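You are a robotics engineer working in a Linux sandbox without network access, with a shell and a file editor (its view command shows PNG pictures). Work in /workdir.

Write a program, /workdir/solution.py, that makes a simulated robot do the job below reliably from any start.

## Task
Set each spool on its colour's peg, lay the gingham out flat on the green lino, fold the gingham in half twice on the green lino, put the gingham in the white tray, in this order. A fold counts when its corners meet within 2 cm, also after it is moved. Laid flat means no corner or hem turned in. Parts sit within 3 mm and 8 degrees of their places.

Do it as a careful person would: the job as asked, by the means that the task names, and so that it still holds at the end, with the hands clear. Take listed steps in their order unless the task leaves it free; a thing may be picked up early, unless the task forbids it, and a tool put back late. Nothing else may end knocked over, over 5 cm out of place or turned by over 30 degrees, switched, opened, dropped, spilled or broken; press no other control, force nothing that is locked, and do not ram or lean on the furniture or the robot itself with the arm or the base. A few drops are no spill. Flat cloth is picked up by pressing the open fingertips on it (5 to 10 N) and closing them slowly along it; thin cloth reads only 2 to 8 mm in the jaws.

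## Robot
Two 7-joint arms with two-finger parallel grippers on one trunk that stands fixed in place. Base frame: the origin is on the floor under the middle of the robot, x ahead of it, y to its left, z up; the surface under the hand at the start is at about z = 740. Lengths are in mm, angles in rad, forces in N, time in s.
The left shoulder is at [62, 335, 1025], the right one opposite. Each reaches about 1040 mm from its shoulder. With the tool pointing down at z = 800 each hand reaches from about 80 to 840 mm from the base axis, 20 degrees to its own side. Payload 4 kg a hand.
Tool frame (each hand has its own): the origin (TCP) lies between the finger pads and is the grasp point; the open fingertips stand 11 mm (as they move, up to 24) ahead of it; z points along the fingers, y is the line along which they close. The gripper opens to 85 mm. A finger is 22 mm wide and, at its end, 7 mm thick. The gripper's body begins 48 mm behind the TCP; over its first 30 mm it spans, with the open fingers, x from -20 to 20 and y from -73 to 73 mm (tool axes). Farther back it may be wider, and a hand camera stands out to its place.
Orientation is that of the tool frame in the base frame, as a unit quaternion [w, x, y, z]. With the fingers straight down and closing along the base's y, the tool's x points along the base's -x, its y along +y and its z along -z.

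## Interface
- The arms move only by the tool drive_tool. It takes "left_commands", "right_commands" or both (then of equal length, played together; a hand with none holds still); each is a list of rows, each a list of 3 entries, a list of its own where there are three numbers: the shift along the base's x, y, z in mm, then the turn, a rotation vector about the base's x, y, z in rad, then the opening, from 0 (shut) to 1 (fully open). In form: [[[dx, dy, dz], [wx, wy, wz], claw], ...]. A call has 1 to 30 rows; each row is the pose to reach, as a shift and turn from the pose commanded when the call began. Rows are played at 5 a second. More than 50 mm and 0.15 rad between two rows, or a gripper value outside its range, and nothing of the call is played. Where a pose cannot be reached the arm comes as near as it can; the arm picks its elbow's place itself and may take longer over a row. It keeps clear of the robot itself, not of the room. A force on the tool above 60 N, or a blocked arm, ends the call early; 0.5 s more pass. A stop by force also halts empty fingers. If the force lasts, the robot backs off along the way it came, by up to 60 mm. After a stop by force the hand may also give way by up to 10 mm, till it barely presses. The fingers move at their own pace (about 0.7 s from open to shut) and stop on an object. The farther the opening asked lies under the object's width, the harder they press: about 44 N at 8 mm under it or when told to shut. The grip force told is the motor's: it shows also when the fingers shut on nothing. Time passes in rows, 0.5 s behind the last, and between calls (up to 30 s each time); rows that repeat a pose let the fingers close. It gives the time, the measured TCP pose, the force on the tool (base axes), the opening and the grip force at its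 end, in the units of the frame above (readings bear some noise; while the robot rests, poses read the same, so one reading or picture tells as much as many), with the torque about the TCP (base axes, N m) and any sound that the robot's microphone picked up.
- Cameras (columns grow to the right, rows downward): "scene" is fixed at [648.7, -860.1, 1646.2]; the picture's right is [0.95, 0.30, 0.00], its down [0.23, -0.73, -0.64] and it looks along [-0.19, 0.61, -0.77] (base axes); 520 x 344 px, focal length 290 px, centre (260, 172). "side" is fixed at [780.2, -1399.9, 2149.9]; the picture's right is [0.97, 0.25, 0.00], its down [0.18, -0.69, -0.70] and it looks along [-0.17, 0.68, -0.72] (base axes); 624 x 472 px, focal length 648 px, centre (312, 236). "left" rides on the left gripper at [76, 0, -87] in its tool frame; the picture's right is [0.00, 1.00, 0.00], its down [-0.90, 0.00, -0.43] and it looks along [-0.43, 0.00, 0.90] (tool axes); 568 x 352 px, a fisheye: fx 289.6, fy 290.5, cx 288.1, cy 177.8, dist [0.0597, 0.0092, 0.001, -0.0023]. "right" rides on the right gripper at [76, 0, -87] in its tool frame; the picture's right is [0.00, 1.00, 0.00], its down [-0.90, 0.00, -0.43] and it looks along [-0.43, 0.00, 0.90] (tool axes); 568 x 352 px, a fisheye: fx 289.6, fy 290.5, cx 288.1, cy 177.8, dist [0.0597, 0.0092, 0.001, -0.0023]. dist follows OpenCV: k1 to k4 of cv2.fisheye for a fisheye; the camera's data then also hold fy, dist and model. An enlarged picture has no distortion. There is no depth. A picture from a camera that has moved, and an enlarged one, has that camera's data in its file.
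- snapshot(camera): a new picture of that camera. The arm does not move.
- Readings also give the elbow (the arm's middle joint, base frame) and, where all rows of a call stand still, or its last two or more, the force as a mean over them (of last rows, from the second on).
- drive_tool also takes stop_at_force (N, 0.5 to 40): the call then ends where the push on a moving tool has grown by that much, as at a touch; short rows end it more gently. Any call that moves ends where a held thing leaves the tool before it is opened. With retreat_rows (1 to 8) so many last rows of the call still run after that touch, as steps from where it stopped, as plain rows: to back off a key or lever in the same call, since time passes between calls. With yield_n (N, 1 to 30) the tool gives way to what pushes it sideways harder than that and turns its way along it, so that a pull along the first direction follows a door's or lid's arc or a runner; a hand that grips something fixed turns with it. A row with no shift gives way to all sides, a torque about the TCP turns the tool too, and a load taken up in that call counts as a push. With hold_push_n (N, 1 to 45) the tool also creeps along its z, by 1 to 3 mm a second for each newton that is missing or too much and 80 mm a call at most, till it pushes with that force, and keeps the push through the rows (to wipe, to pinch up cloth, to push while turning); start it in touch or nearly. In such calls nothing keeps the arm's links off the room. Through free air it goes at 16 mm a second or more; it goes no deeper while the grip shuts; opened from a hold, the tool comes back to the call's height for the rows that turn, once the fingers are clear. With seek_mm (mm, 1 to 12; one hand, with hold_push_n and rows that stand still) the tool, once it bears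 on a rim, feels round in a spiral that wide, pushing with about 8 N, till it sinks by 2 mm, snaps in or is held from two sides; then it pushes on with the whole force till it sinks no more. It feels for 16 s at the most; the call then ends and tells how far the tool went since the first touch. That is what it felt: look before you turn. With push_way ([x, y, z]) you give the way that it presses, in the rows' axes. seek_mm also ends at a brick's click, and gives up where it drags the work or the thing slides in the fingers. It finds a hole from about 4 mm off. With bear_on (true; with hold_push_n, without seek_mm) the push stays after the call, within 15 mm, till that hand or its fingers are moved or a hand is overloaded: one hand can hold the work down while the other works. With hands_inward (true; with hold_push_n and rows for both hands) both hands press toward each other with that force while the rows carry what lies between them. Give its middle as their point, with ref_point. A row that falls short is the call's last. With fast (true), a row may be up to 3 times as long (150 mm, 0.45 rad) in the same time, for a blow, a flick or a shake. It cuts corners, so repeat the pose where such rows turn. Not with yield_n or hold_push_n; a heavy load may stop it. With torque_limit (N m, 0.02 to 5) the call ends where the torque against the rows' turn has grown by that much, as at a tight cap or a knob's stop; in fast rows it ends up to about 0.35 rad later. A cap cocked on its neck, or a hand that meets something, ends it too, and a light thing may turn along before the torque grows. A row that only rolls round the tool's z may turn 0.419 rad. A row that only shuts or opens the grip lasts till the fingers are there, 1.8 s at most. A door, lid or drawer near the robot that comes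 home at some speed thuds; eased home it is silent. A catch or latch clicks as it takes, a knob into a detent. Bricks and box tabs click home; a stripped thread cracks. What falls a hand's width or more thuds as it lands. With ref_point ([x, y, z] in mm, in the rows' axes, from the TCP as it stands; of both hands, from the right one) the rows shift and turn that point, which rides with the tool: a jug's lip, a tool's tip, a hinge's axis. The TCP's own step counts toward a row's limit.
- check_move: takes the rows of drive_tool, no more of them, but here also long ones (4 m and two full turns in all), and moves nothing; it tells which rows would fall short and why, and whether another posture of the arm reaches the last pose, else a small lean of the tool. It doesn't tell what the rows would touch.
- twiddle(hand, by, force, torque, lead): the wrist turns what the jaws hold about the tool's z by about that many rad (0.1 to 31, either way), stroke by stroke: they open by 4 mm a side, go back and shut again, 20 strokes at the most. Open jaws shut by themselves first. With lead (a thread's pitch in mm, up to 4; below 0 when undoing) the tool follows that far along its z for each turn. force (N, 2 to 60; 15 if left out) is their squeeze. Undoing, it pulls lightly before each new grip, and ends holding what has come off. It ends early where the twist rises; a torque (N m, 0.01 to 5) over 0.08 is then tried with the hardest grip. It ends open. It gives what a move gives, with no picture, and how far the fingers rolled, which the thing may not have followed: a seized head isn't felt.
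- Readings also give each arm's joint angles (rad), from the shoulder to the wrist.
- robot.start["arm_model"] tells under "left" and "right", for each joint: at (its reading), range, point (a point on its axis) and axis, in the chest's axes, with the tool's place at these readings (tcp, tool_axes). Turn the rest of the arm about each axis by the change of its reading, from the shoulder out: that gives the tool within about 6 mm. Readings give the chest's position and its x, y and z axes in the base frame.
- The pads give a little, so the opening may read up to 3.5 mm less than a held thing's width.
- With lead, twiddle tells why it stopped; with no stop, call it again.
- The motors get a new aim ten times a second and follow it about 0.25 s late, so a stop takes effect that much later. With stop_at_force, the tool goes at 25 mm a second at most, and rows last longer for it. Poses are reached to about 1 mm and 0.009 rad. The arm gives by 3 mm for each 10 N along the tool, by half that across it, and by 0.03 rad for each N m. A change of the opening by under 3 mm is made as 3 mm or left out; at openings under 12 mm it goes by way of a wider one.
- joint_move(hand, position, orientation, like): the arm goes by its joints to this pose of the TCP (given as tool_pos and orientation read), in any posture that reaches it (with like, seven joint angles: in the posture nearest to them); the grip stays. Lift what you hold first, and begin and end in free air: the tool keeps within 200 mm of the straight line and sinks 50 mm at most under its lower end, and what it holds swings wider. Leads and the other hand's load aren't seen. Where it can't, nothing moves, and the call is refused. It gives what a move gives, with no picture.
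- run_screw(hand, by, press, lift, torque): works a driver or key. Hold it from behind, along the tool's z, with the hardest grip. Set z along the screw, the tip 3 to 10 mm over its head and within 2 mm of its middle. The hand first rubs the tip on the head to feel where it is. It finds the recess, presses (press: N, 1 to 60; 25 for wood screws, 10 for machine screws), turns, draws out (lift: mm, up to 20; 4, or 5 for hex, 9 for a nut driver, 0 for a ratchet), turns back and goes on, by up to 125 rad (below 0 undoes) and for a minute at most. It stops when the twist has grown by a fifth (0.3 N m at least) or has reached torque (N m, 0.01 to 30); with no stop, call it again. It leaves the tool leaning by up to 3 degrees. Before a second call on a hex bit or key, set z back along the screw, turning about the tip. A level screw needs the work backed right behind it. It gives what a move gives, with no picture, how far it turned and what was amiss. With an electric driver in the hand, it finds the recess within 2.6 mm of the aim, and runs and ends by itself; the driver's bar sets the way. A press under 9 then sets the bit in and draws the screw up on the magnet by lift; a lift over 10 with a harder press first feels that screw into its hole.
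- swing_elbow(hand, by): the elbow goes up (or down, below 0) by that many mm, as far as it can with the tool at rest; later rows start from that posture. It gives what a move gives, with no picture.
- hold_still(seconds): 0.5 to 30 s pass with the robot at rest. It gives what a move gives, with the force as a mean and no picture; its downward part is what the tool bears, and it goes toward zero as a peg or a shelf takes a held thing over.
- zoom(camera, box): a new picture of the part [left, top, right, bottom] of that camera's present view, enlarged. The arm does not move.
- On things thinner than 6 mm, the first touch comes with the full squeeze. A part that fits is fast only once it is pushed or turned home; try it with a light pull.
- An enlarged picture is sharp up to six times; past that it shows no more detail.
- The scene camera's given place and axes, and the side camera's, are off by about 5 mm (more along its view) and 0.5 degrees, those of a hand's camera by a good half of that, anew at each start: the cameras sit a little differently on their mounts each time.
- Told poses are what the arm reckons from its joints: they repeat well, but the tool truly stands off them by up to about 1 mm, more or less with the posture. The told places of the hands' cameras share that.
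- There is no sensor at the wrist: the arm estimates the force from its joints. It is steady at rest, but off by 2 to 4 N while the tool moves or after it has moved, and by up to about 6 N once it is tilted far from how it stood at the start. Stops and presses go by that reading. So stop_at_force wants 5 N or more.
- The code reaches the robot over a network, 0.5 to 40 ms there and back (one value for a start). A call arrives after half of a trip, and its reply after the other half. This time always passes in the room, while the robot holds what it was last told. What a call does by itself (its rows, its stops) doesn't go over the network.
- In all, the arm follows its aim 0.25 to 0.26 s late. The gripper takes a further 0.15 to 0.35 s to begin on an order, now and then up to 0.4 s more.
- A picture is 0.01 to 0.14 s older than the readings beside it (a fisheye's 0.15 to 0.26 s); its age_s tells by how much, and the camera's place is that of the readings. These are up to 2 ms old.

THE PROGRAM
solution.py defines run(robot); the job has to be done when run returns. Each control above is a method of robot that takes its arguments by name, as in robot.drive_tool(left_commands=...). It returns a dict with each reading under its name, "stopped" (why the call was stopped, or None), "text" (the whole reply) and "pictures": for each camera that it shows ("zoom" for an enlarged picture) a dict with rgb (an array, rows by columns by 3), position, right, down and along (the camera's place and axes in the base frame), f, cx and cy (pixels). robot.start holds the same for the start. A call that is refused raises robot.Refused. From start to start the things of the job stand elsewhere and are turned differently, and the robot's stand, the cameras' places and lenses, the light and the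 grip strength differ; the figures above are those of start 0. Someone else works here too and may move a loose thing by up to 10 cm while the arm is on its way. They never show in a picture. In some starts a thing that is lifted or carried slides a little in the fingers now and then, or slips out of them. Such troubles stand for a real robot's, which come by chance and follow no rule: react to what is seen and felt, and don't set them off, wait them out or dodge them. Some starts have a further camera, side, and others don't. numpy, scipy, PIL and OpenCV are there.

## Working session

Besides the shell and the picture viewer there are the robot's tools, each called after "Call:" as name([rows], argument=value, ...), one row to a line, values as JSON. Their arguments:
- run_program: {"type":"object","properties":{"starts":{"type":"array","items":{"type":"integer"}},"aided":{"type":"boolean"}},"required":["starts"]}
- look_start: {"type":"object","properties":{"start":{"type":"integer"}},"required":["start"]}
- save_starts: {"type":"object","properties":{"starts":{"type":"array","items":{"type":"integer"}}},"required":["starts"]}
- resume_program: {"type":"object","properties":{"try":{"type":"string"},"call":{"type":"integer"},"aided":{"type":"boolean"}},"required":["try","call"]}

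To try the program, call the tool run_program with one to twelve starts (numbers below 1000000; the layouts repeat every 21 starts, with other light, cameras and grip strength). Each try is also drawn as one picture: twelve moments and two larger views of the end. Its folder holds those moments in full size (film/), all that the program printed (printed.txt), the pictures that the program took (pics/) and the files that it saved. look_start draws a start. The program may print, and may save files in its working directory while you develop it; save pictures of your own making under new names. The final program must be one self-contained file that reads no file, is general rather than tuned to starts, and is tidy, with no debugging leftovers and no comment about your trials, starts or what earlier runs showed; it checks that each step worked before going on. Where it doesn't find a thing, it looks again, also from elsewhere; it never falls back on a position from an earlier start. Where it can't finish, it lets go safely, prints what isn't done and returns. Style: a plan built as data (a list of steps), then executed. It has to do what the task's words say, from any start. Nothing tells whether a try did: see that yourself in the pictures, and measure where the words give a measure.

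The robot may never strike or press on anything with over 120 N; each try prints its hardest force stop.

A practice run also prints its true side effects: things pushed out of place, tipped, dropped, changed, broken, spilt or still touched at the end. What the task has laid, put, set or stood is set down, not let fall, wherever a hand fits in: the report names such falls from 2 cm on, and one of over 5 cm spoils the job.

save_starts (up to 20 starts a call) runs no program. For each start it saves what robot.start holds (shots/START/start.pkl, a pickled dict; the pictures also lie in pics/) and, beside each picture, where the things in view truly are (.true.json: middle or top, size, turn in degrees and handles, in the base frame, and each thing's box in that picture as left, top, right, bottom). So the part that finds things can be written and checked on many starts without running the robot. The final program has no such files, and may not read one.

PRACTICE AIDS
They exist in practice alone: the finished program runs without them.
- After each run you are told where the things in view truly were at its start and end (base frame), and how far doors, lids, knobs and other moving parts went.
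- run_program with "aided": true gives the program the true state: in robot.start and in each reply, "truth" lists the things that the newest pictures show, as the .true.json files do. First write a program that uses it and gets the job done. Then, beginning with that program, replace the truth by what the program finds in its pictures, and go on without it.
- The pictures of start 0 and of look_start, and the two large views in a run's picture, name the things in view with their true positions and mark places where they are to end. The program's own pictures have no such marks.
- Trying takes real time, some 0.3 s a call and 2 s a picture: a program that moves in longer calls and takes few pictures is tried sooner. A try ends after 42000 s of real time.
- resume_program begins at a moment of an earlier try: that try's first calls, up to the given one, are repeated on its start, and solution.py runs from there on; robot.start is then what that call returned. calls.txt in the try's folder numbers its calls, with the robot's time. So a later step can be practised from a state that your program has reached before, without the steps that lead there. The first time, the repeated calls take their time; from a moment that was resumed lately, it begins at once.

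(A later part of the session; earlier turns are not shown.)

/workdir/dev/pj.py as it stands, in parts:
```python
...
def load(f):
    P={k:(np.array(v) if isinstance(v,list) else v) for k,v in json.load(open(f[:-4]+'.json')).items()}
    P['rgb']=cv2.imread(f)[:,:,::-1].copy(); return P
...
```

View /workdir/view/m.png

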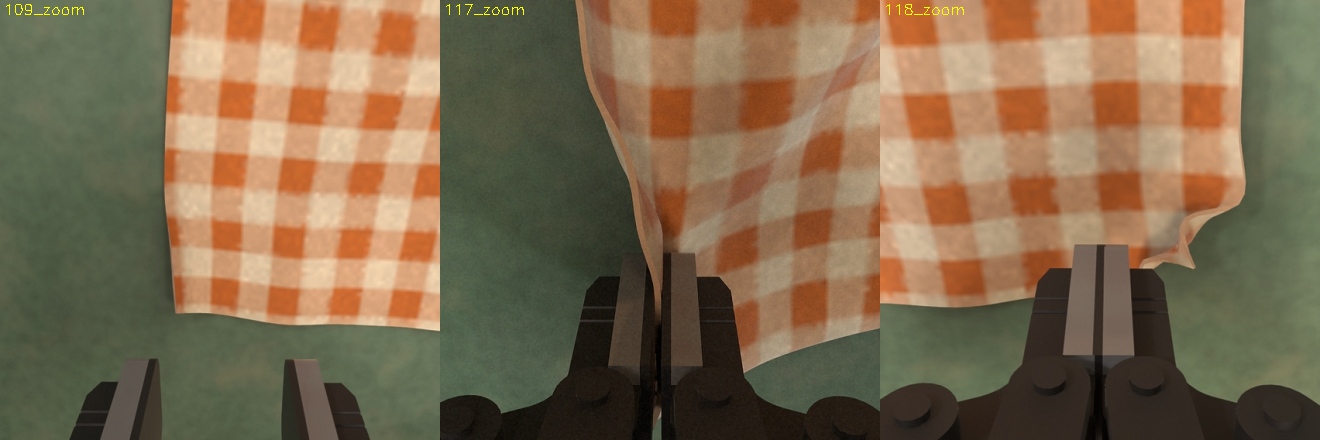

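```bash
cd /workdir && cat dev/motion.py && cat dev/dbg.py
```

```text
import cv2
import numpy as np
from scipy.spatial.transform import Rotation

HANDS = ("left", "right")
SHOULDER = {"left": np.array([62.0, 335.0, 1025.0]), "right": np.array([62.0, -335.0, 1025.0])}
UPPER_ARM, FOREARM, HAND_LENGTH = 421.0, 314.0, 310.0
FULL_OPENING = 85.0
DOWN = np.diag([-1.0, 1.0, -1.0])
CAMERA_AT = np.array([76.0, 0.0, -87.0])
UP = np.array([0.0, 0.0, 1.0])


def norm(v):
    return float(np.linalg.norm(v))


def unit(v):
    v = np.asarray(v, float)
    return v / max(norm(v), 1e-9)


def at(xy, z):
    return np.array([xy[0], xy[1], z], float)


def heading(v):
    return float(np.arctan2(v[1], v[0]))


def toward(angle):
    return np.array([np.cos(angle), np.sin(angle)])


def across(v):
    return np.array([-v[1], v[0]], float)


def wrap(angle, period=2 * np.pi):
    return (angle + period / 2) % period - period / 2


def rotation(vector):
    return Rotation.from_rotvec(vector).as_matrix()


def other(hand):
    return HANDS[hand == "left"]


def tip_ahead(width):
    """How far the fingertips stand ahead of the TCP at this opening."""
    return float(np.sqrt(57.15 ** 2 - (width / 2 - 4.9) ** 2) - 32.8)


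class Pose:
    """A hand's place, its yaw (not wrapped), the way and angle its tips lean, and its opening."""

    def __init__(self, p, yaw, lean=(0.0, 0.0), width=FULL_OPENING):
        self.p, self.yaw = np.array(p, float), float(yaw)
        self.lean, self.width = np.array(lean, float), float(width)

    @property
    def axes(self):
        return rotation([self.lean[1], -self.lean[0], 0]) @ rotation([0, 0, self.yaw]) @ DOWN

    def but(self, **changes):
        return Pose(**{**vars(self), **changes})

    def shifted(self, shift):
        return self.but(p=self.p + shift)

    def blend(self, goal, t):
        return Pose(**{k: v + t * (vars(goal)[k] - v) for k, v in vars(self).items()})


def split_axes(axes):
    """The yaw and lean of a tool frame."""
    z = axes[:, 2]
    lean = unit(z[:2]) * np.arccos(np.clip(-z[2], -1, 1))
    upright = rotation([lean[1], -lean[0], 0]).T @ axes
    return heading(-upright[:, 0]), lean


def mid_yaw(hand, p):
    """The yaw at which the wrist's last joint stands in the middle of its range."""
    return heading(np.asarray(p)[:2] - SHOULDER[hand][:2]) + np.pi


def easy_yaw(hand, p, yaw, period=np.pi):
    """Of the yaws that are alike, the one that leaves the wrist most room."""
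    middle = mid_yaw(hand, p)
    return middle + wrap(yaw - middle, period)


def in_reach(hand, pose, margin=30.0):
    z = pose.axes[:, 2]
    arm = pose.p - HAND_LENGTH * z - SHOULDER[hand]
    d = norm(arm)
    if not 265 < d < UPPER_ARM + FOREARM - margin:
        return False
    along = (d * d + UPPER_ARM ** 2 - FOREARM ** 2) / (2 * d)
    elbow = along * arm / d + np.sqrt(UPPER_ARM ** 2 - along ** 2) * unit(UP - arm * arm[2] / d ** 2)
    return unit(arm - elbow) @ z > np.cos(1.9)


def reachable(hand, pose):
    """The pose, with the tips leaning away from the shoulder as far as the arm needs."""
    outward = unit(pose.p[:2] - SHOULDER[hand][:2])
    for angle in np.arange(0, 1.3, 0.03):
        trial = pose.but(lean=pose.lean + angle * outward)
        if in_reach(hand, trial):
            return trial
    return pose


class Arms:
    """Moves the hands through absolute poses."""

    def __init__(self, robot):
        self.robot, self.last = robot, robot.start
        self.asked = {h: 0.0 if self.last[h + "_finger_force"] > 5 else self.opening(h) for h in HANDS}

    def opening(self, hand):
        return min(float(self.last[hand + "_gripper_width"]), FULL_OPENING)

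    def force(self, hand):
        return np.array(self.last[hand + "_force"], float)

    def pose(self, hand):
        w, x, y, z = self.last[hand + "_orientation"]
        yaw, lean = split_axes(Rotation.from_quat([x, y, z, w]).as_matrix())
        p = self.last[hand + "_tool_pos"]
        roll = self.last[hand + "_joint angles"][6] * (1 if hand == "left" else -1)
        guess = mid_yaw(hand, p) - roll
        return Pose(p, guess + wrap(yaw - guess), lean, self.asked[hand])

    def move(self, paths, step=45.0, turn=0.14, **options):
        """Takes each hand through its list of poses; the lists are equally long and played together."""
        now = {h: self.pose(h) for h in paths}
        rows = {h: [] for h in paths}
        for goals in zip(*paths.values()):
            legs = [(now[h], goal) for h, goal in zip(paths, goals)]
            count = max(self.rows_needed(a, b, step, turn) for a, b in legs)
            for h, (a, b) in zip(paths, legs):
                rows[h] += [a.blend(b, (i + 1) / count) for i in range(count)]
                now[h] = b
        for first in range(0, len(next(iter(rows.values()))), 30):
            part = {h: rows[h][first:first + 30] for h in paths}
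            self.last = self.robot.drive_tool(**{h + "_commands": self.encode(h, part[h]) for h in paths}, **options)
            self.asked.update({h: part[h][-1].width for h in paths})
            if self.last["stopped"]:
                return False
            if "hold_push_n" not in options and any(norm(self.pose(h).p - part[h][-1].p) > 8 for h in paths):
                return False
        return True

    @staticmethod
    def rows_needed(a, b, step, turn):
        tilt, roll = norm(b.lean - a.lean), abs(b.yaw - a.yaw)
        upright = max(norm(a.lean), norm(b.lean)) < 0.5
        angle = np.hypot(tilt, roll) * 1.05 if upright else tilt + roll
        return int(max(1, np.ceil(norm(b.p - a.p) / step), np.ceil(angle / turn)))

    def encode(self, hand, poses):
        base = self.pose(hand)
        return [[(q.p - base.p).tolist(), Rotation.from_matrix(q.axes @ base.axes.T).as_rotvec().tolist(),
                 float(np.clip(q.width / FULL_OPENING, 0, 1))] for q in poses]

    def go(self, hand, *poses, **options):
        return self.move({hand: poses}, **options)

    def grip(self, widths):
        self.move({h: [self.pose(h).but(width=w)] for h, w in widths.items()})

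import pickle, time
def truth(r, name):
    for t in r.get('truth') or []:
        if t['name'] == name: return t
def corners(A):
    return np.array(truth(A.last,'gingham')['own_corners'])
def st(A, tag=''):
    r=A.last; g=truth(r,'gingham'); i=lambda v:np.round(v).astype(int).tolist()
    print(tag, 't',r['clock'], *[f"{h[0]}{i(r[h+'_tool_pos'])} w{r[h+'_gripper_width']} F{i(r[h+'_force'])} q7={r[h+'_joint angles'][6]:.1f}" for h in HANDS], 'STOP '+str(r['stopped']) if r['stopped'] else '', (i(g['own_corners']), g['lies_open']) if g else None, flush=True)
_move=Arms.move
def _m(self,paths,**kw):
    ok=_move(self,paths,**kw)
    if not ok: print('  NOT OK',{h:(np.round(p[-1].p),round(p[-1].yaw,2),np.round(p[-1].lean,2),np.round(self.pose(h).p),round(self.pose(h).yaw,2),self.last[h+'_joint angles']) for h,p in paths.items()},self.last['stopped'],[l for l in self.last['text'].split('\n') if not l.startswith(('left_','right_','chest','clock')) and 'joints allow' not in l],flush=True)
    if not ok and 'stop_at_force' not in kw and STRICT: raise SystemExit
    return ok
STRICT=True
Arms.move=_m
def zoom(A,cam,box=(84,0,484,352)):
    return A.robot.zoom(camera=cam,box=list(box))['pictures']['zoom']
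TABLE=740.0
def pinch(A, spots, width=40.0, push=7, rows=1, pics=True):
    """spots: hand -> (xy, closing direction angle)"""
    P={}
    for h,(xy,a) in spots.items():
        P[h]=reachable(h,Pose(at(xy,TABLE+tip_ahead(width)+6), easy_yaw(h,xy,a-np.pi/2), width=width))
    A.move({h:[reachable(h,p.shifted([0,0,70])),p] for h,p in P.items()}); st(A,' over')
    A.move({h:[p.shifted([0,0,-4])]*2 for h,p in P.items()},hold_push_n=push); st(A,' press')
    if pics:
        for h in P: zoom(A,h)
    A.move({h:[A.pose(h).but(width=width*(1-(i+1)/rows)) for i in range(rows)] for h in P},hold_push_n=push); st(A,' shut')
    A.move({h:[A.pose(h).shifted([0,0,30])] for h in P}); st(A,' lifted')
    if pics:
        for h in P: zoom(A,h)
def view(A,h,xy,z=1050):
    yaw=easy_yaw(h,xy,np.pi,2*np.pi)
    p=Pose(at(xy,z),yaw,0.2*toward(yaw+np.pi)); p.p+=at(toward(yaw)*60,0)
    A.go(h,reachable(h,p)); return zoom(A,h)
def pair(A,c,z,d,u,yaws):
    return {h:[reachable(h,Pose(at(c+u*d/2*s,z),yaws[h],width=0))] for h,s in (('left',1),('right',-1))}
def stretch(A,c,z,u,yaws,most):
    for k in range(4):
        f0=(A.force('right')-A.force('left'))[:2]@u/2
        A.move(pair(A,c,z,most,u,yaws),stop_at_force=7); 
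        d=norm(A.pose('left').p-A.pose('right').p); f=(A.force('right')-A.force('left'))[:2]@u/2
        print(' stretch',round(d),round(f0,1),round(f,1),A.last['clock'])
        if f>2.5 or not A.last['stopped']: break
    return d
def wipe(A,strokes,push=5,step=12):
    """strokes: hand -> (from xy, to xy)"""
    P={h:reachable(h,Pose(at(b,TABLE+24+5),easy_yaw(h,b,heading(b-a)-np.pi/2),width=0)).but(p=at(a,TABLE+24+5)) for h,(a,b) in strokes.items()}
    A.move({h:[reachable(h,p.shifted([0,0,70])),p] for h,p in P.items()})
    A.move({h:[p.shifted([0,0,-3])]*2 for h,p in P.items()},hold_push_n=push); st(A,' press')
    A.move({h:[A.pose(h).shifted(at(b-a,0))] for h,(a,b) in strokes.items()},hold_push_n=push,step=step); st(A,' wiped')
    A.move({h:[reachable(h,A.pose(h).shifted([0,0,70]))] for h in P})
def spy(A,cam,X,half=70):
    q=A.pose(cam); R=q.axes; d=R.T@(np.array(X,float)-q.p)-CAMERA_AT
    c=np.array([d[1], d@[-0.9025,0,-0.4306], d@[-0.4306,0,0.9025]])
    th=np.arctan2(norm(c[:2]),c[2]); uv=unit(c[:2])*th*(1+0.06*th*th)*290+[288,178]
    h=half/norm(d)*290
    return zoom(A,cam,(max(0,uv[0]-h),max(0,uv[1]-h),min(568,uv[0]+h),min(352,uv[1]+h)))
def by_tip(tip,yaw,lean=(0,0),width=0):
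    q=Pose(tip,yaw,lean,width); return q.shifted(-24*q.axes[:,2])
```

```bash
cd /workdir && ls . dev runs && cat dev/pj.py dev/show.sh dev/mont.py && cat dev/e10.py && cat summ2.py && python3 summ2.py
```

```text
.:
dev
pics
runs
shots
solution.py
start0
summ.py
summ2.py
view

dev:
base.py
dbg.py
e1.py
e10.py
e2.py
e3.py
e4.py
e5.py
e6.py
e7.py
e8.py
e9.py
mont.py
motion.py
pj.py
show.sh

runs:
003_start4
004_start0
005_start0
006_start0
007_start0
008_start0
009_start0
010_start0
011_start0
012_start0
013_start0
014_start0
import json,sys,numpy as np,cv2
def load(f):
    P={k:(np.array(v) if isinstance(v,list) else v) for k,v in json.load(open(f[:-4]+'.json')).items()}
    P['rgb']=cv2.imread(f)[:,:,::-1].copy(); return P
def pj(P,X):
    d=np.array(X,float)-P['position']; return np.array([d@P['right'],d@P['down']])/(d@P['along'])*P['f']+[P['cx'],P['cy']]
#!/bin/bash
# show.sh RUN cols width [first last]
d=$(ls -d /workdir/runs/$1*|tail -1)
f=$(ls $d/pics/*.png | grep -v '/000_' | sed -n "${4:-1},${5:-1000}p")
python3 /workdir/dev/mont.py /workdir/view/m.png $2 $3 $f
import sys, cv2, numpy as np
def mont(files, out, cols=3, w=568, h=None, label=True):
    ims=[]
    for f in files:
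        im=cv2.imread(f) if isinstance(f,str) else f
        hh=h or int(im.shape[0]*w/im.shape[1])
        s=min(w/im.shape[1], hh/im.shape[0])
        im=cv2.resize(im,(int(im.shape[1]*s),int(im.shape[0]*s)),interpolation=cv2.INTER_AREA if s<1 else cv2.INTER_CUBIC)
        if label and isinstance(f,str): cv2.putText(im,f.split('/')[-1][:-4],(3,14),0,0.5,(0,255,255),1)
        ims.append(im)
    rows=[]
    for i in range(0,len(ims),cols):
        r=ims[i:i+cols]; H=max(x.shape[0] for x in r)
        row=np.zeros((H,w*cols,3),np.uint8)
        for j,x in enumerate(r): row[:x.shape[0],j*w:j*w+x.shape[1]]=x
        rows.append(row)
    cv2.imwrite(out,np.vstack(rows))
if __name__=='__main__':
    mont(sys.argv[4:], sys.argv[1], int(sys.argv[2]), int(sys.argv[3]))
def run(robot):
    A=Arms(robot); t=time.time(); L=np.array([540.,-85])
    C=corners(A)[:,:2]
    A.move({'left':[A.pose('left').shifted([0,60,100])],'right':[A.pose('right').shifted([0,0,50])]})
    A.move({'left':[Pose([600,150,900],np.pi)],'right':[Pose([600,-200,900],np.pi)]})
    e=unit(C[0]-C[3]); f=across(e)
    S={'left':C[0]-e*14+f*10,'right':C[3]+e*14+f*10}
    pinch(A,{h:(S[h],heading(f)) for h in HANDS},width=26,push=6,pics=False)
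    for h in HANDS: zoom(A,h,(184,90,384,290))
    Y={h:A.pose(h).yaw for h in HANDS}
    T={'right':C[2]+e*14-f*12}; T['left']=T['right']+S['left']-S['right']
    A.move({h:[by_tip(at(S[h]+(T[h]-S[h])*s,TABLE+z),Y[h],-f*l) for s,z,l in ((0.25,85,0.1),(0.5,150,0.3),(0.75,90,0.6),(1,16,0.7))] for h in HANDS},step=20); st(A,'over')
    print(T)
    for h in HANDS: zoom(A,h,(184,90,384,290))
    robot.snapshot(camera='side')
    A.grip({h:16 for h in HANDS}); st(A,'open')
    A.move({h:[A.pose(h).shifted(-A.pose(h).axes[:,2]*40),A.pose(h).shifted([-30,0,100])] for h in HANDS},step=20); st(A,'back')
    A.go('right',Pose([450,-400,1000],np.pi))
    view(A,'left',L+[-20,60],980); st(A,'seen')
    print(time.time()-t)
import pickle, json, glob, numpy as np
for s in range(21):
    T={}
    for f in glob.glob(f'shots/{s}/pics/*.true.json'):
        for t in json.load(open(f))['things']: T[t['name']]=t
    L=np.array(T['green lino']['top'][:2])
    o=f"{s:2d} L{L.astype(int)} tray{(np.array(T['fabric tray']['top'][:2])-L).astype(int)}/{T['fabric tray']['yaw']+90:.0f} g{(np.array(T['gingham']['centre'][:2])-L).astype(int)} "
    B=np.array(T['thread board']['centre'][:2])
    for c in 'red green blue yellow black'.split():
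        t=T.get(c+' linen spool')
        if t is None: o+=' ?';continue
        r=(np.array(t['centre'][:2])-B).astype(int)
        o+=f" {c[:3]}({r[0]},{r[1]},{t['centre'][2]:.0f}" + (f" T{t['tilt']}/{t['yaw']:.0f}" if t['tilt'] else '')+')'
    print(o)
print(set(t['name'] for s in range(40) for f in glob.glob(f'shots/{s}/pics/*.true.json') for t in json.load(open(f))['things']))
print([ (s,list(pickle.load(open(f'shots/{s}/start.pkl','rb'))['pictures'])) for s in range(40) if len(pickle.load(open(f'shots/{s}/start.pkl','rb'))['pictures'])!=4])
for s in range(0,40,3):
    p=pickle.load(open(f'shots/{s}/start.pkl','rb'))['pictures']
    print(s,[(c,p[c]['rgb'].shape[:2],p[c]['f'],p[c].get('model')) for c in p])
 0 L[540 -85] tray[-108 -305]/10 g[183 332]  red(122,-79,769) gre(131,-17,769) blu(-109,-24,769) yel(-60,-48,769) bla(60,-48,769)
 1 L[540 -35] tray[-115 -247]/-11 g[187 276]  red(0,-48,769) gre(129,-65,769) blu(-152,-62,769) yel(-58,-79,769) bla(60,-48,769)
 2 L[590 -35] tray[-116 -362]/7 g[205 335]  red(0,-48,769) gre(167,-93,765 T17/92) blu(-148,-71,769) yel(-60,-48,769) bla(60,-48,769)
 3 L[ 540 -135] tray[-137 -377]/-3 g[205 335]  red(24,-25,769) gre(150,-56,769) blu(85,-33,769) yel(-60,-48,769) bla(66,-77,769)
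 4 L[490 -85] tray[-130 -347]/-8 g[185 277]  red(-14,-23,769) gre(72,-117,754 T90/-167) blu(137,-63,769) yel(-60,-48,769) bla(-153,-99,764 T19/125)
 5 L[ 490 -185] tray[ -73 -336]/2 g[205 335]  red(13,-29,769) gre(114,-32,769) blu(-150,-79,769) yel(-60,-48,769) bla(193,-115,754 T90/-175)
 6 L[540 -85] tray[ -99 -321]/6 g[189 288]  red(0,-48,769) gre(153,-127,754 T90/179) blu(-120,-48,769) yel(-69,-19,769) bla(60,-48,769)
 7 L[ 540 -135] tray[-103 -260]/-3 g[187 357]  red(-7,-56,769) gre(129,-116,754 T90/7) blu(-144,-50,769) yel(-85,-64,769) bla(60,-48,769)
 8 L[590 -85] tray[-114 -345]/17 g[188 320]  red(0,-48,769) gre(148,-24,769) blu(-120,-48,769) yel(-60,-48,769) bla(60,-48,769)
 9 L[540 -85] tray[-125 -311]/9 g[190 309]  red(4,-65,769) gre(150,-58,769) blu(-87,-116,754 T90/2) yel(-69,-31,769) bla(70,-53,769)
10 L[540 -35] tray[ -94 -266]/-17 g[182 318]  red(34,-37,769) gre(135,-116,754 T90/9) blu(-147,-114,754 T90/176) yel(-130,-29,769) bla(-66,-27,769)
11 L[ 590 -185] tray[-145 -275]/-2 g[205 335]  red(113,-111,754 T90/-8) gre(181,-43,754 T90/95) blu(-35,-111,754 T90/175) yel(-36,-31,769) bla(31,-42,769)
12 L[540 -35] tray[ -99 -327]/18 g[205 335]  red(-154,-33,769) gre(140,-43,769) blu(-51,-42,769) yel(-117,-118,754 T90/172) bla(60,-48,769)
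13 L[ 490 -135] tray[ -78 -342]/5 g[182 322]  red(-5,-113,754 T90/-171) gre(143,-25,769) blu(-120,-48,769) yel(-60,-48,769) bla(67,-121,754 T90/-11)
14 L[490 -35] tray[ -98 -331]/13 g[195 309]  red(64,-25,769) gre(150,-114,754 T90/16) blu(-68,-112,754 T90/174) yel(-60,-19,769) bla(36,-115,754 T90/-7)
15 L[540 -85] tray[-111 -334]/0 g[170 313]  red(-1,-21,769) gre(129,-32,769) blu(-120,-48,769) yel(-60,-48,769) bla(60,-48,769)
16 L[490 -35] tray[ -67 -374]/-1 g[173 291]  red(-8,-98,765 T18/-50) gre(107,-36,769) blu(-129,-104,754 T90/164) yel(-89,-27,769) bla(-95,-115,754 T90/172)
17 L[ 590 -185] tray[ -87 -299]/1 g[205 335]  red(-47,-108,754 T90/7) gre(110,-66,769) blu(-151,-67,769) yel(-57,-29,769) bla(202,-52,755 T90/85)
18 L[ 490 -135] tray[-105 -318]/-9 g[205 335]  red(4,-36,769) gre(173,-45,761) blu(-148,-55,769) yel(-60,-48,769) bla(109,-30,769)
19 L[490  15] tray[-121 -368]/-4 g[184 344]  red(-1,-79,769) gre(148,-68,769) blu(-147,-21,769) yel(-60,-48,769) bla(79,-55,769)
20 L[540 -85] tray[ -79 -304]/-4 g[205 335]  red(-39,-118,754 T90/-7) gre(184,-80,754 T90/87) blu(-120,-48,769) yel(53,-98,761) bla(60,-48,769)
{'yellow linen spool', 'blue linen spool', 'thread stand', 'black linen spool', 'binding leaflet', 'gingham', 'green lino', 'fabric tray', 'red linen spool', 'yellow painting t-shirt', 'green linen spool', 'thread board', 'white tray'}
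[]
0 [('scene', (344, 520), 289.9, None), ('right', (352, 568), 289.6, 'fisheye'), ('left', (352, 568), 289.6, 'fisheye'), ('side', (472, 624), 648.4, None)]
3 [('scene', (344, 520), 472.6, None), ('right', (352, 568), 289.6, 'fisheye'), ('left', (352, 568), 289.6, 'fisheye'), ('side', (472, 624), 643.1, None)]
6 [('scene', (344, 520), 415.7, None), ('right', (352, 568), 289.6, 'fisheye'), ('left', (352, 568), 289.6, 'fisheye'), ('side', (472, 624), 410.7, None)]
9 [('scene', (344, 520), 285.1, None), ('right', (352, 568), 289.6, 'fisheye'), ('left', (352, 568), 289.6, 'fisheye'), ('side', (472, 624), 568.9, None)]
12 [('scene', (344, 520), 277.8, None), ('right', (352, 568), 289.6, 'fisheye'), ('left', (352, 568), 289.6, 'fisheye'), ('side', (472, 624), 540.9, None)]
15 [('scene', (344, 520), 472.6, None), ('right', (352, 568), 289.6, 'fisheye'), ('left', (352, 568), 289.6, 'fisheye'), ('side', (472, 624), 445.1, None)]
18 [('scene', (344, 520), 284.7, None), ('right', (352, 568), 289.6, 'fisheye'), ('left', (352, 568), 289.6, 'fisheye'), ('side', (472, 624), 648.4, None)]
21 [('scene', (344, 520), 290.6, None), ('right', (352, 568), 289.6, 'fisheye'), ('left', (352, 568), 289.6, 'fisheye'), ('side', (472, 624), 648.4, None)]
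24 [('scene', (344, 520), 356.1, None), ('right', (352, 568), 289.6, 'fisheye'), ('left', (352, 568), 289.6, 'fisheye'), ('side', (472, 624), 378.1, None)]
27 [('scene', (344, 520), 383.2, None), ('right', (352, 568), 289.6, 'fisheye'), ('left', (352, 568), 289.6, 'fisheye'), ('side', (472, 624), 483.2, None)]
30 [('scene', (344, 520), 359.1, None), ('right', (352, 568), 289.6, 'fisheye'), ('left', (352, 568), 289.6, 'fisheye'), ('side', (472, 624), 383.0, None)]
33 [('scene', (344, 520), 354.5, None), ('right', (352, 568), 289.6, 'fisheye'), ('left', (352, 568), 289.6, 'fisheye'), ('side', (472, 624), 494.9, None)]
36 [('scene', (344, 520), 314.6, None), ('right', (352, 568), 289.6, 'fisheye'), ('left', (352, 568), 289.6, 'fisheye'), ('side', (472, 624), 648.4, None)]
39 [('scene', (344, 520), 435.2, None), ('right', (352, 568), 289.6, 'fisheye'), ('left', (352, 568), 289.6, 'fisheye'), ('side', (472, 624), 648.4, None)]
```

View /workdir/start0/pics/000_side.png

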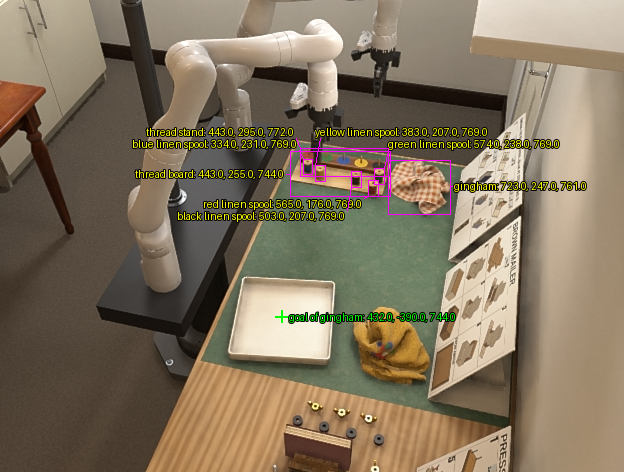

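View /workdir/start0/pics/000_left.png

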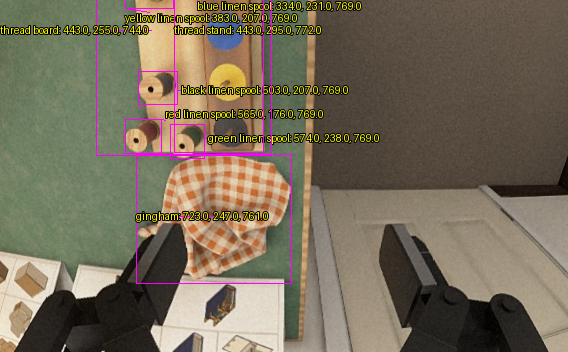

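```bash
cd /workdir && python3 -c "
import json
T={}
import glob
for f in glob.glob('shots/4/pics/*.true.json'):
    d=json.load(open(f))
    print(f,[k for k in d if k!='things'])
    for t in d['things']: T[t['name']]=t
for t in T.values(): print(t)
"; ls runs/014_start0 runs/014_start0/pics; cat runs/014_start0/printed.txt | head -50
```

```text
shots/4/pics/000_side.true.json ['time_s']
shots/4/pics/000_scene.true.json ['time_s']
shots/4/pics/000_right.true.json ['time_s']
shots/4/pics/000_left.true.json ['time_s']
{'name': 'red linen spool', 'centre': [379.0, 232.0, 769.0], 'size': [30.0, 30.0, 42.0], 'yaw': 12.0, 'tilt': 0, 'foot_top_z': [748.0, 790.0], 'box': [219, 37, 248, 63]}
{'name': 'green linen spool', 'centre': [465.0, 138.0, 754.0], 'size': [30.0, 30.0, 42.0], 'yaw': -167.0, 'tilt': 90, 'foot_top_z': [734.0, 774.0], 'box': [160, 98, 195, 125]}
{'name': 'blue linen spool', 'centre': [530.0, 192.0, 769.0], 'size': [30.0, 30.0, 42.0], 'yaw': -166.0, 'tilt': 0, 'foot_top_z': [748.0, 790.0], 'box': [200, 141, 227, 170]}
{'name': 'yellow linen spool', 'centre': [333.0, 207.0, 769.0], 'size': [30.0, 30.0, 42.0], 'yaw': -90.0, 'tilt': 0, 'foot_top_z': [748.0, 790.0], 'box': [197, 0, 231, 30]}
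{'name': 'black linen spool', 'centre': [240.0, 156.0, 764.0], 'size': [30.0, 30.0, 42.0], 'yaw': 125.0, 'tilt': 19, 'foot_top_z': [738.0, 791.0], 'box': [153, -66, 199, -29]}
{'name': 'gingham', 'centre': [675.0, 192.0, 767.0], 'corners': [[582.0, 254.0, 741.0], [698.0, 64.0, 761.0], [735.0, 113.0, 751.0], [689.0, 279.0, 765.0]], 'top_z': 819.0, 'own_corners': [[686.0, 162.0, 742.0], [698.0, 64.0, 761.0], [712.0, 87.0, 771.0], [597.0, 295.0, 743.0]], 'lies_open': 0.16, 'box': [184, 179, 282, 268]}
{'name': 'green lino', 'top': [490.0, -85.0, 740.0], 'size': [950.0, 580.0], 'yaw': -90.0}
{'name': 'fabric tray', 'top': [360.0, -432.0, 744.0], 'size': [252.0, 252.0], 'yaw': -98.0}
{'name': 'thread stand', 'centre': [393.0, 295.0, 772.0], 'size': [56.0, 296.0, 48.0], 'yaw': -90.0, 'tilt': 0, 'foot_top_z': [748.0, 796.0], 'box': [255, -51, 306, 160]}
{'name': 'thread board', 'centre': [393.0, 255.0, 744.0], 'size': [160.0, 310.0, 8.0], 'yaw': -90.0, 'tilt': 0, 'foot_top_z': [740.0, 748.0], 'box': [178, -53, 316, 160]}
runs/014_start0:
calls.txt
film
film.png
pics
printed.txt
solution.py

runs/014_start0/pics:
109_zoom.json
109_zoom.png
117_zoom.json
117_zoom.png
118_zoom.json
118_zoom.png
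 over t 170.6 l[725, 109, 770] w26.0 F[0, 0, 0] q7=1.2 r[696, -175, 770] w25.6 F[-1, 1, 0] q7=1.3  ([[738, 123, 765], [472, 171, 741], [380, -178, 749], [710, -191, 745]], 0.84)
 press t 171.5 l[724, 109, 765] w26.4 F[-1, 1, 8] q7=1.2 r[696, -175, 766] w25.6 F[-1, -1, 5] q7=1.3  ([[743, 129, 762], [472, 171, 741], [380, -178, 749], [710, -191, 741]], 0.84)
 shut t 173.5 l[724, 109, 766] w1.6 F[-2, 0, 6] q7=1.2 r[697, -175, 766] w0.0 F[-2, 0, 6] q7=1.3  ([[730, 121, 767], [478, 174, 741], [380, -174, 748], [706, -187, 742]], 0.82)
 lifted t 174.4 l[723, 110, 792] w1.6 F[-1, 0, 2] q7=1.2 r[695, -176, 789] w0.0 F[-2, 1, 0] q7=1.3  ([[731, 121, 792], [478, 174, 741], [382, -174, 748], [716, -182, 753]], 0.83)
  NOT OK {'left': (array([406., 120., 774.]), 1.48, array([ 0.7 , -0.07]), array([406., 120., 775.]), 1.48, [0.696, 0.829, -0.293, 2.531, 2.316, 0.995, -1.571]), 'right': (array([ 378., -164.,  774.]), 4.61, array([ 0.7 , -0.07]), array([ 392., -162.,  787.]), 4.61, [0.141, 1.478, -1.431, 2.531, 1.883, 2.053, -1.157])} None ['right hand out of reach, approached as far as the arm can: row 23 (row 23: joint 4, 6 at its end (1 is at the shoulder); short by 19.0 mm and 0.017 rad)']
```

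```bash
cd /workdir && ls runs/011_start0/pics runs/013_start0/pics | grep png; cat dev/e9.py; cat runs/013_start0/printed.txt | cut -c1-250; python3 dev/mont.py view/m.png 3 500 $(ls runs/013_start0/pics/*.png | tail -6) runs/014_start0/pics/*.png
```

```text
071_zoom.png
084_side.png
087_zoom.png
093_zoom.png
101_zoom.png
102_zoom.png
107_zoom.png
108_zoom.png
115_zoom.png
116_zoom.png
121_zoom.png
122_zoom.png
def run(robot):
    A=Arms(robot); t=time.time(); L=np.array([540.,-85])
    C=corners(A)[:,:2]; c=C[2]
    for y,w,inner in ((c[1]+14,24,20),(c[1]+110,40,30)):
        x=c[0]+(y-c[1])*0.02
        X=[x,y,760]
        A.go('left',Pose([x-10,y+190,840],4.71,0.7*toward(4.71)))
        pinch(A,{'right':(np.array([x+inner-w/2,y]),0.0)},width=w,push=6,pics=False)
        spy(A,'left',X,55); zoom(A,'right',(184,90,384,290))
        r=A.pose('right')
        A.go('right',r.shifted([0,0,40]),r.shifted([0,0,-22]))
        A.go('right',*[A.pose('right').shifted([0,0,-4])]*2,hold_push_n=5); st(A,'down')
        A.go('right',A.pose('right').but(width=w+4),hold_push_n=5); st(A,'open')
        A.go('right',A.pose('right').shifted([0,0,70])); st(A,'up')
        spy(A,'left',X,55); zoom(A,'right',(184,40,384,240))
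    print(time.time()-t)
 over t 148.7 l[377, 24, 840] w84.8 F[-1, -2, -2] q7=-0.7 r[395, -166, 770] w23.6 F[1, -1, -2] q7=1.2  ([[734, 127, 765], [475, 173, 741], [387, -180, 746], [719, -178, 762]], 0.84)
 press t 149.8 l[377, 24, 840] w84.8 F[-1, -2, -2] q7=-0.7 r[398, -166, 765] w24.0 F[-1, -2, 9] q7=1.2  ([[734, 127, 765], [475, 173, 741], [388, -180, 746], [719, -178, 762]], 0.84)
 shut t 155.3 l[377, 24, 840] w84.8 F[-1, -2, -2] q7=-0.7 r[397, -165, 766] w8.0 F[1, 0, 6] q7=1.2  ([[735, 127, 765], [475, 173, 741], [394, -173, 752], [715, -182, 762]], 0.83)
 lifted t 156.7 l[377, 24, 840] w84.8 F[-1, -2, -2] q7=-0.7 r[395, -166, 792] w1.6 F[-2, 0, -2] q7=1.2  ([[736, 126, 765], [475, 173, 741], [395, -174, 778], [712, -185, 762]], 0.84)
down t 158.9 l[377, 24, 840] w84.8 F[0, -2, -2] q7=-0.7 r[396, -166, 770] w1.6 F[0, 1, 8] q7=1.2  ([[735, 122, 766], [472, 171, 741], [396, -174, 756], [704, -190, 762]], 0.83)
open t 160.0 l[377, 24, 840] w84.8 F[0, -2, -2] q7=-0.7 r[396, -166, 768] w27.6 F[1, 0, 0] q7=1.2  ([[735, 122, 766], [472, 171, 741], [384, -177, 754], [704, -190, 762]], 0.84)
up t 160.9 l[377, 24, 840] w84.8 F[0, -2, -2] q7=-0.7 r[396, -166, 838] w27.6 F[-1, 1, -2] q7=1.1  ([[735, 122, 766], [472, 171, 741], [380, -178, 749], [704, -190, 762]], 0.84)
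 over t 163.9 l[379, 120, 840] w84.8 F[0, -3, -1] q7=-0.6 r[400, -70, 768] w39.6 F[-1, 1, 0] q7=1.0  ([[735, 122, 766], [472, 171, 741], [380, -178, 749], [704, -190, 762]], 0.84)
 press t 164.8 l[379, 120, 840] w84.8 F[0, -3, -1] q7=-0.6 r[400, -70, 764] w40.0 F[-1, 0, 8] q7=1.0  ([[735, 122, 766], [472, 171, 741], [380, -178, 749], [704, -190, 762]], 0.84)
 shut t 166.2 l[379, 120, 840] w84.8 F[0, -3, -1] q7=-0.6 r[401, -69, 766] w2.4 F[0, 1, 6] q7=1.0  ([[728, 116, 766], [467, 167, 741], [365, -170, 744], [694, -193, 762]], 0.82)
 lifted t 166.9 l[379, 120, 840] w84.8 F[0, -3, -1] q7=-0.6 r[399, -70, 792] w2.4 F[1, -1, 0] q7=1.0  ([[727, 116, 766], [464, 165, 741], [365, -167, 746], [693, -193, 762]], 0.81)
down t 169.1 l[379, 120, 840] w84.8 F[0, -3, -1] q7=-0.6 r[400, -70, 766] w2.4 F[-2, 0, 8] q7=0.9  ([[735, 117, 756], [456, 161, 741], [358, -155, 741], [680, -196, 762]], 0.8)
open t 170.6 l[379, 120, 840] w84.8 F[0, -3, -1] q7=-0.6 r[399, -70, 763] w44.8 F[-4, 1, 2] q7=0.9  ([[735, 117, 756], [456, 161, 741], [356, -152, 741], [680, -196, 762]], 0.8)
up t 171.6 l[379, 120, 840] w84.8 F[0, -3, -1] q7=-0.6 r[399, -70, 832] w44.8 F[0, 0, -4] q7=0.9  ([[735, 117, 756], [456, 161, 741], [354, -157, 742], [680, -196, 762]], 0.81)
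92.16228675842285
```

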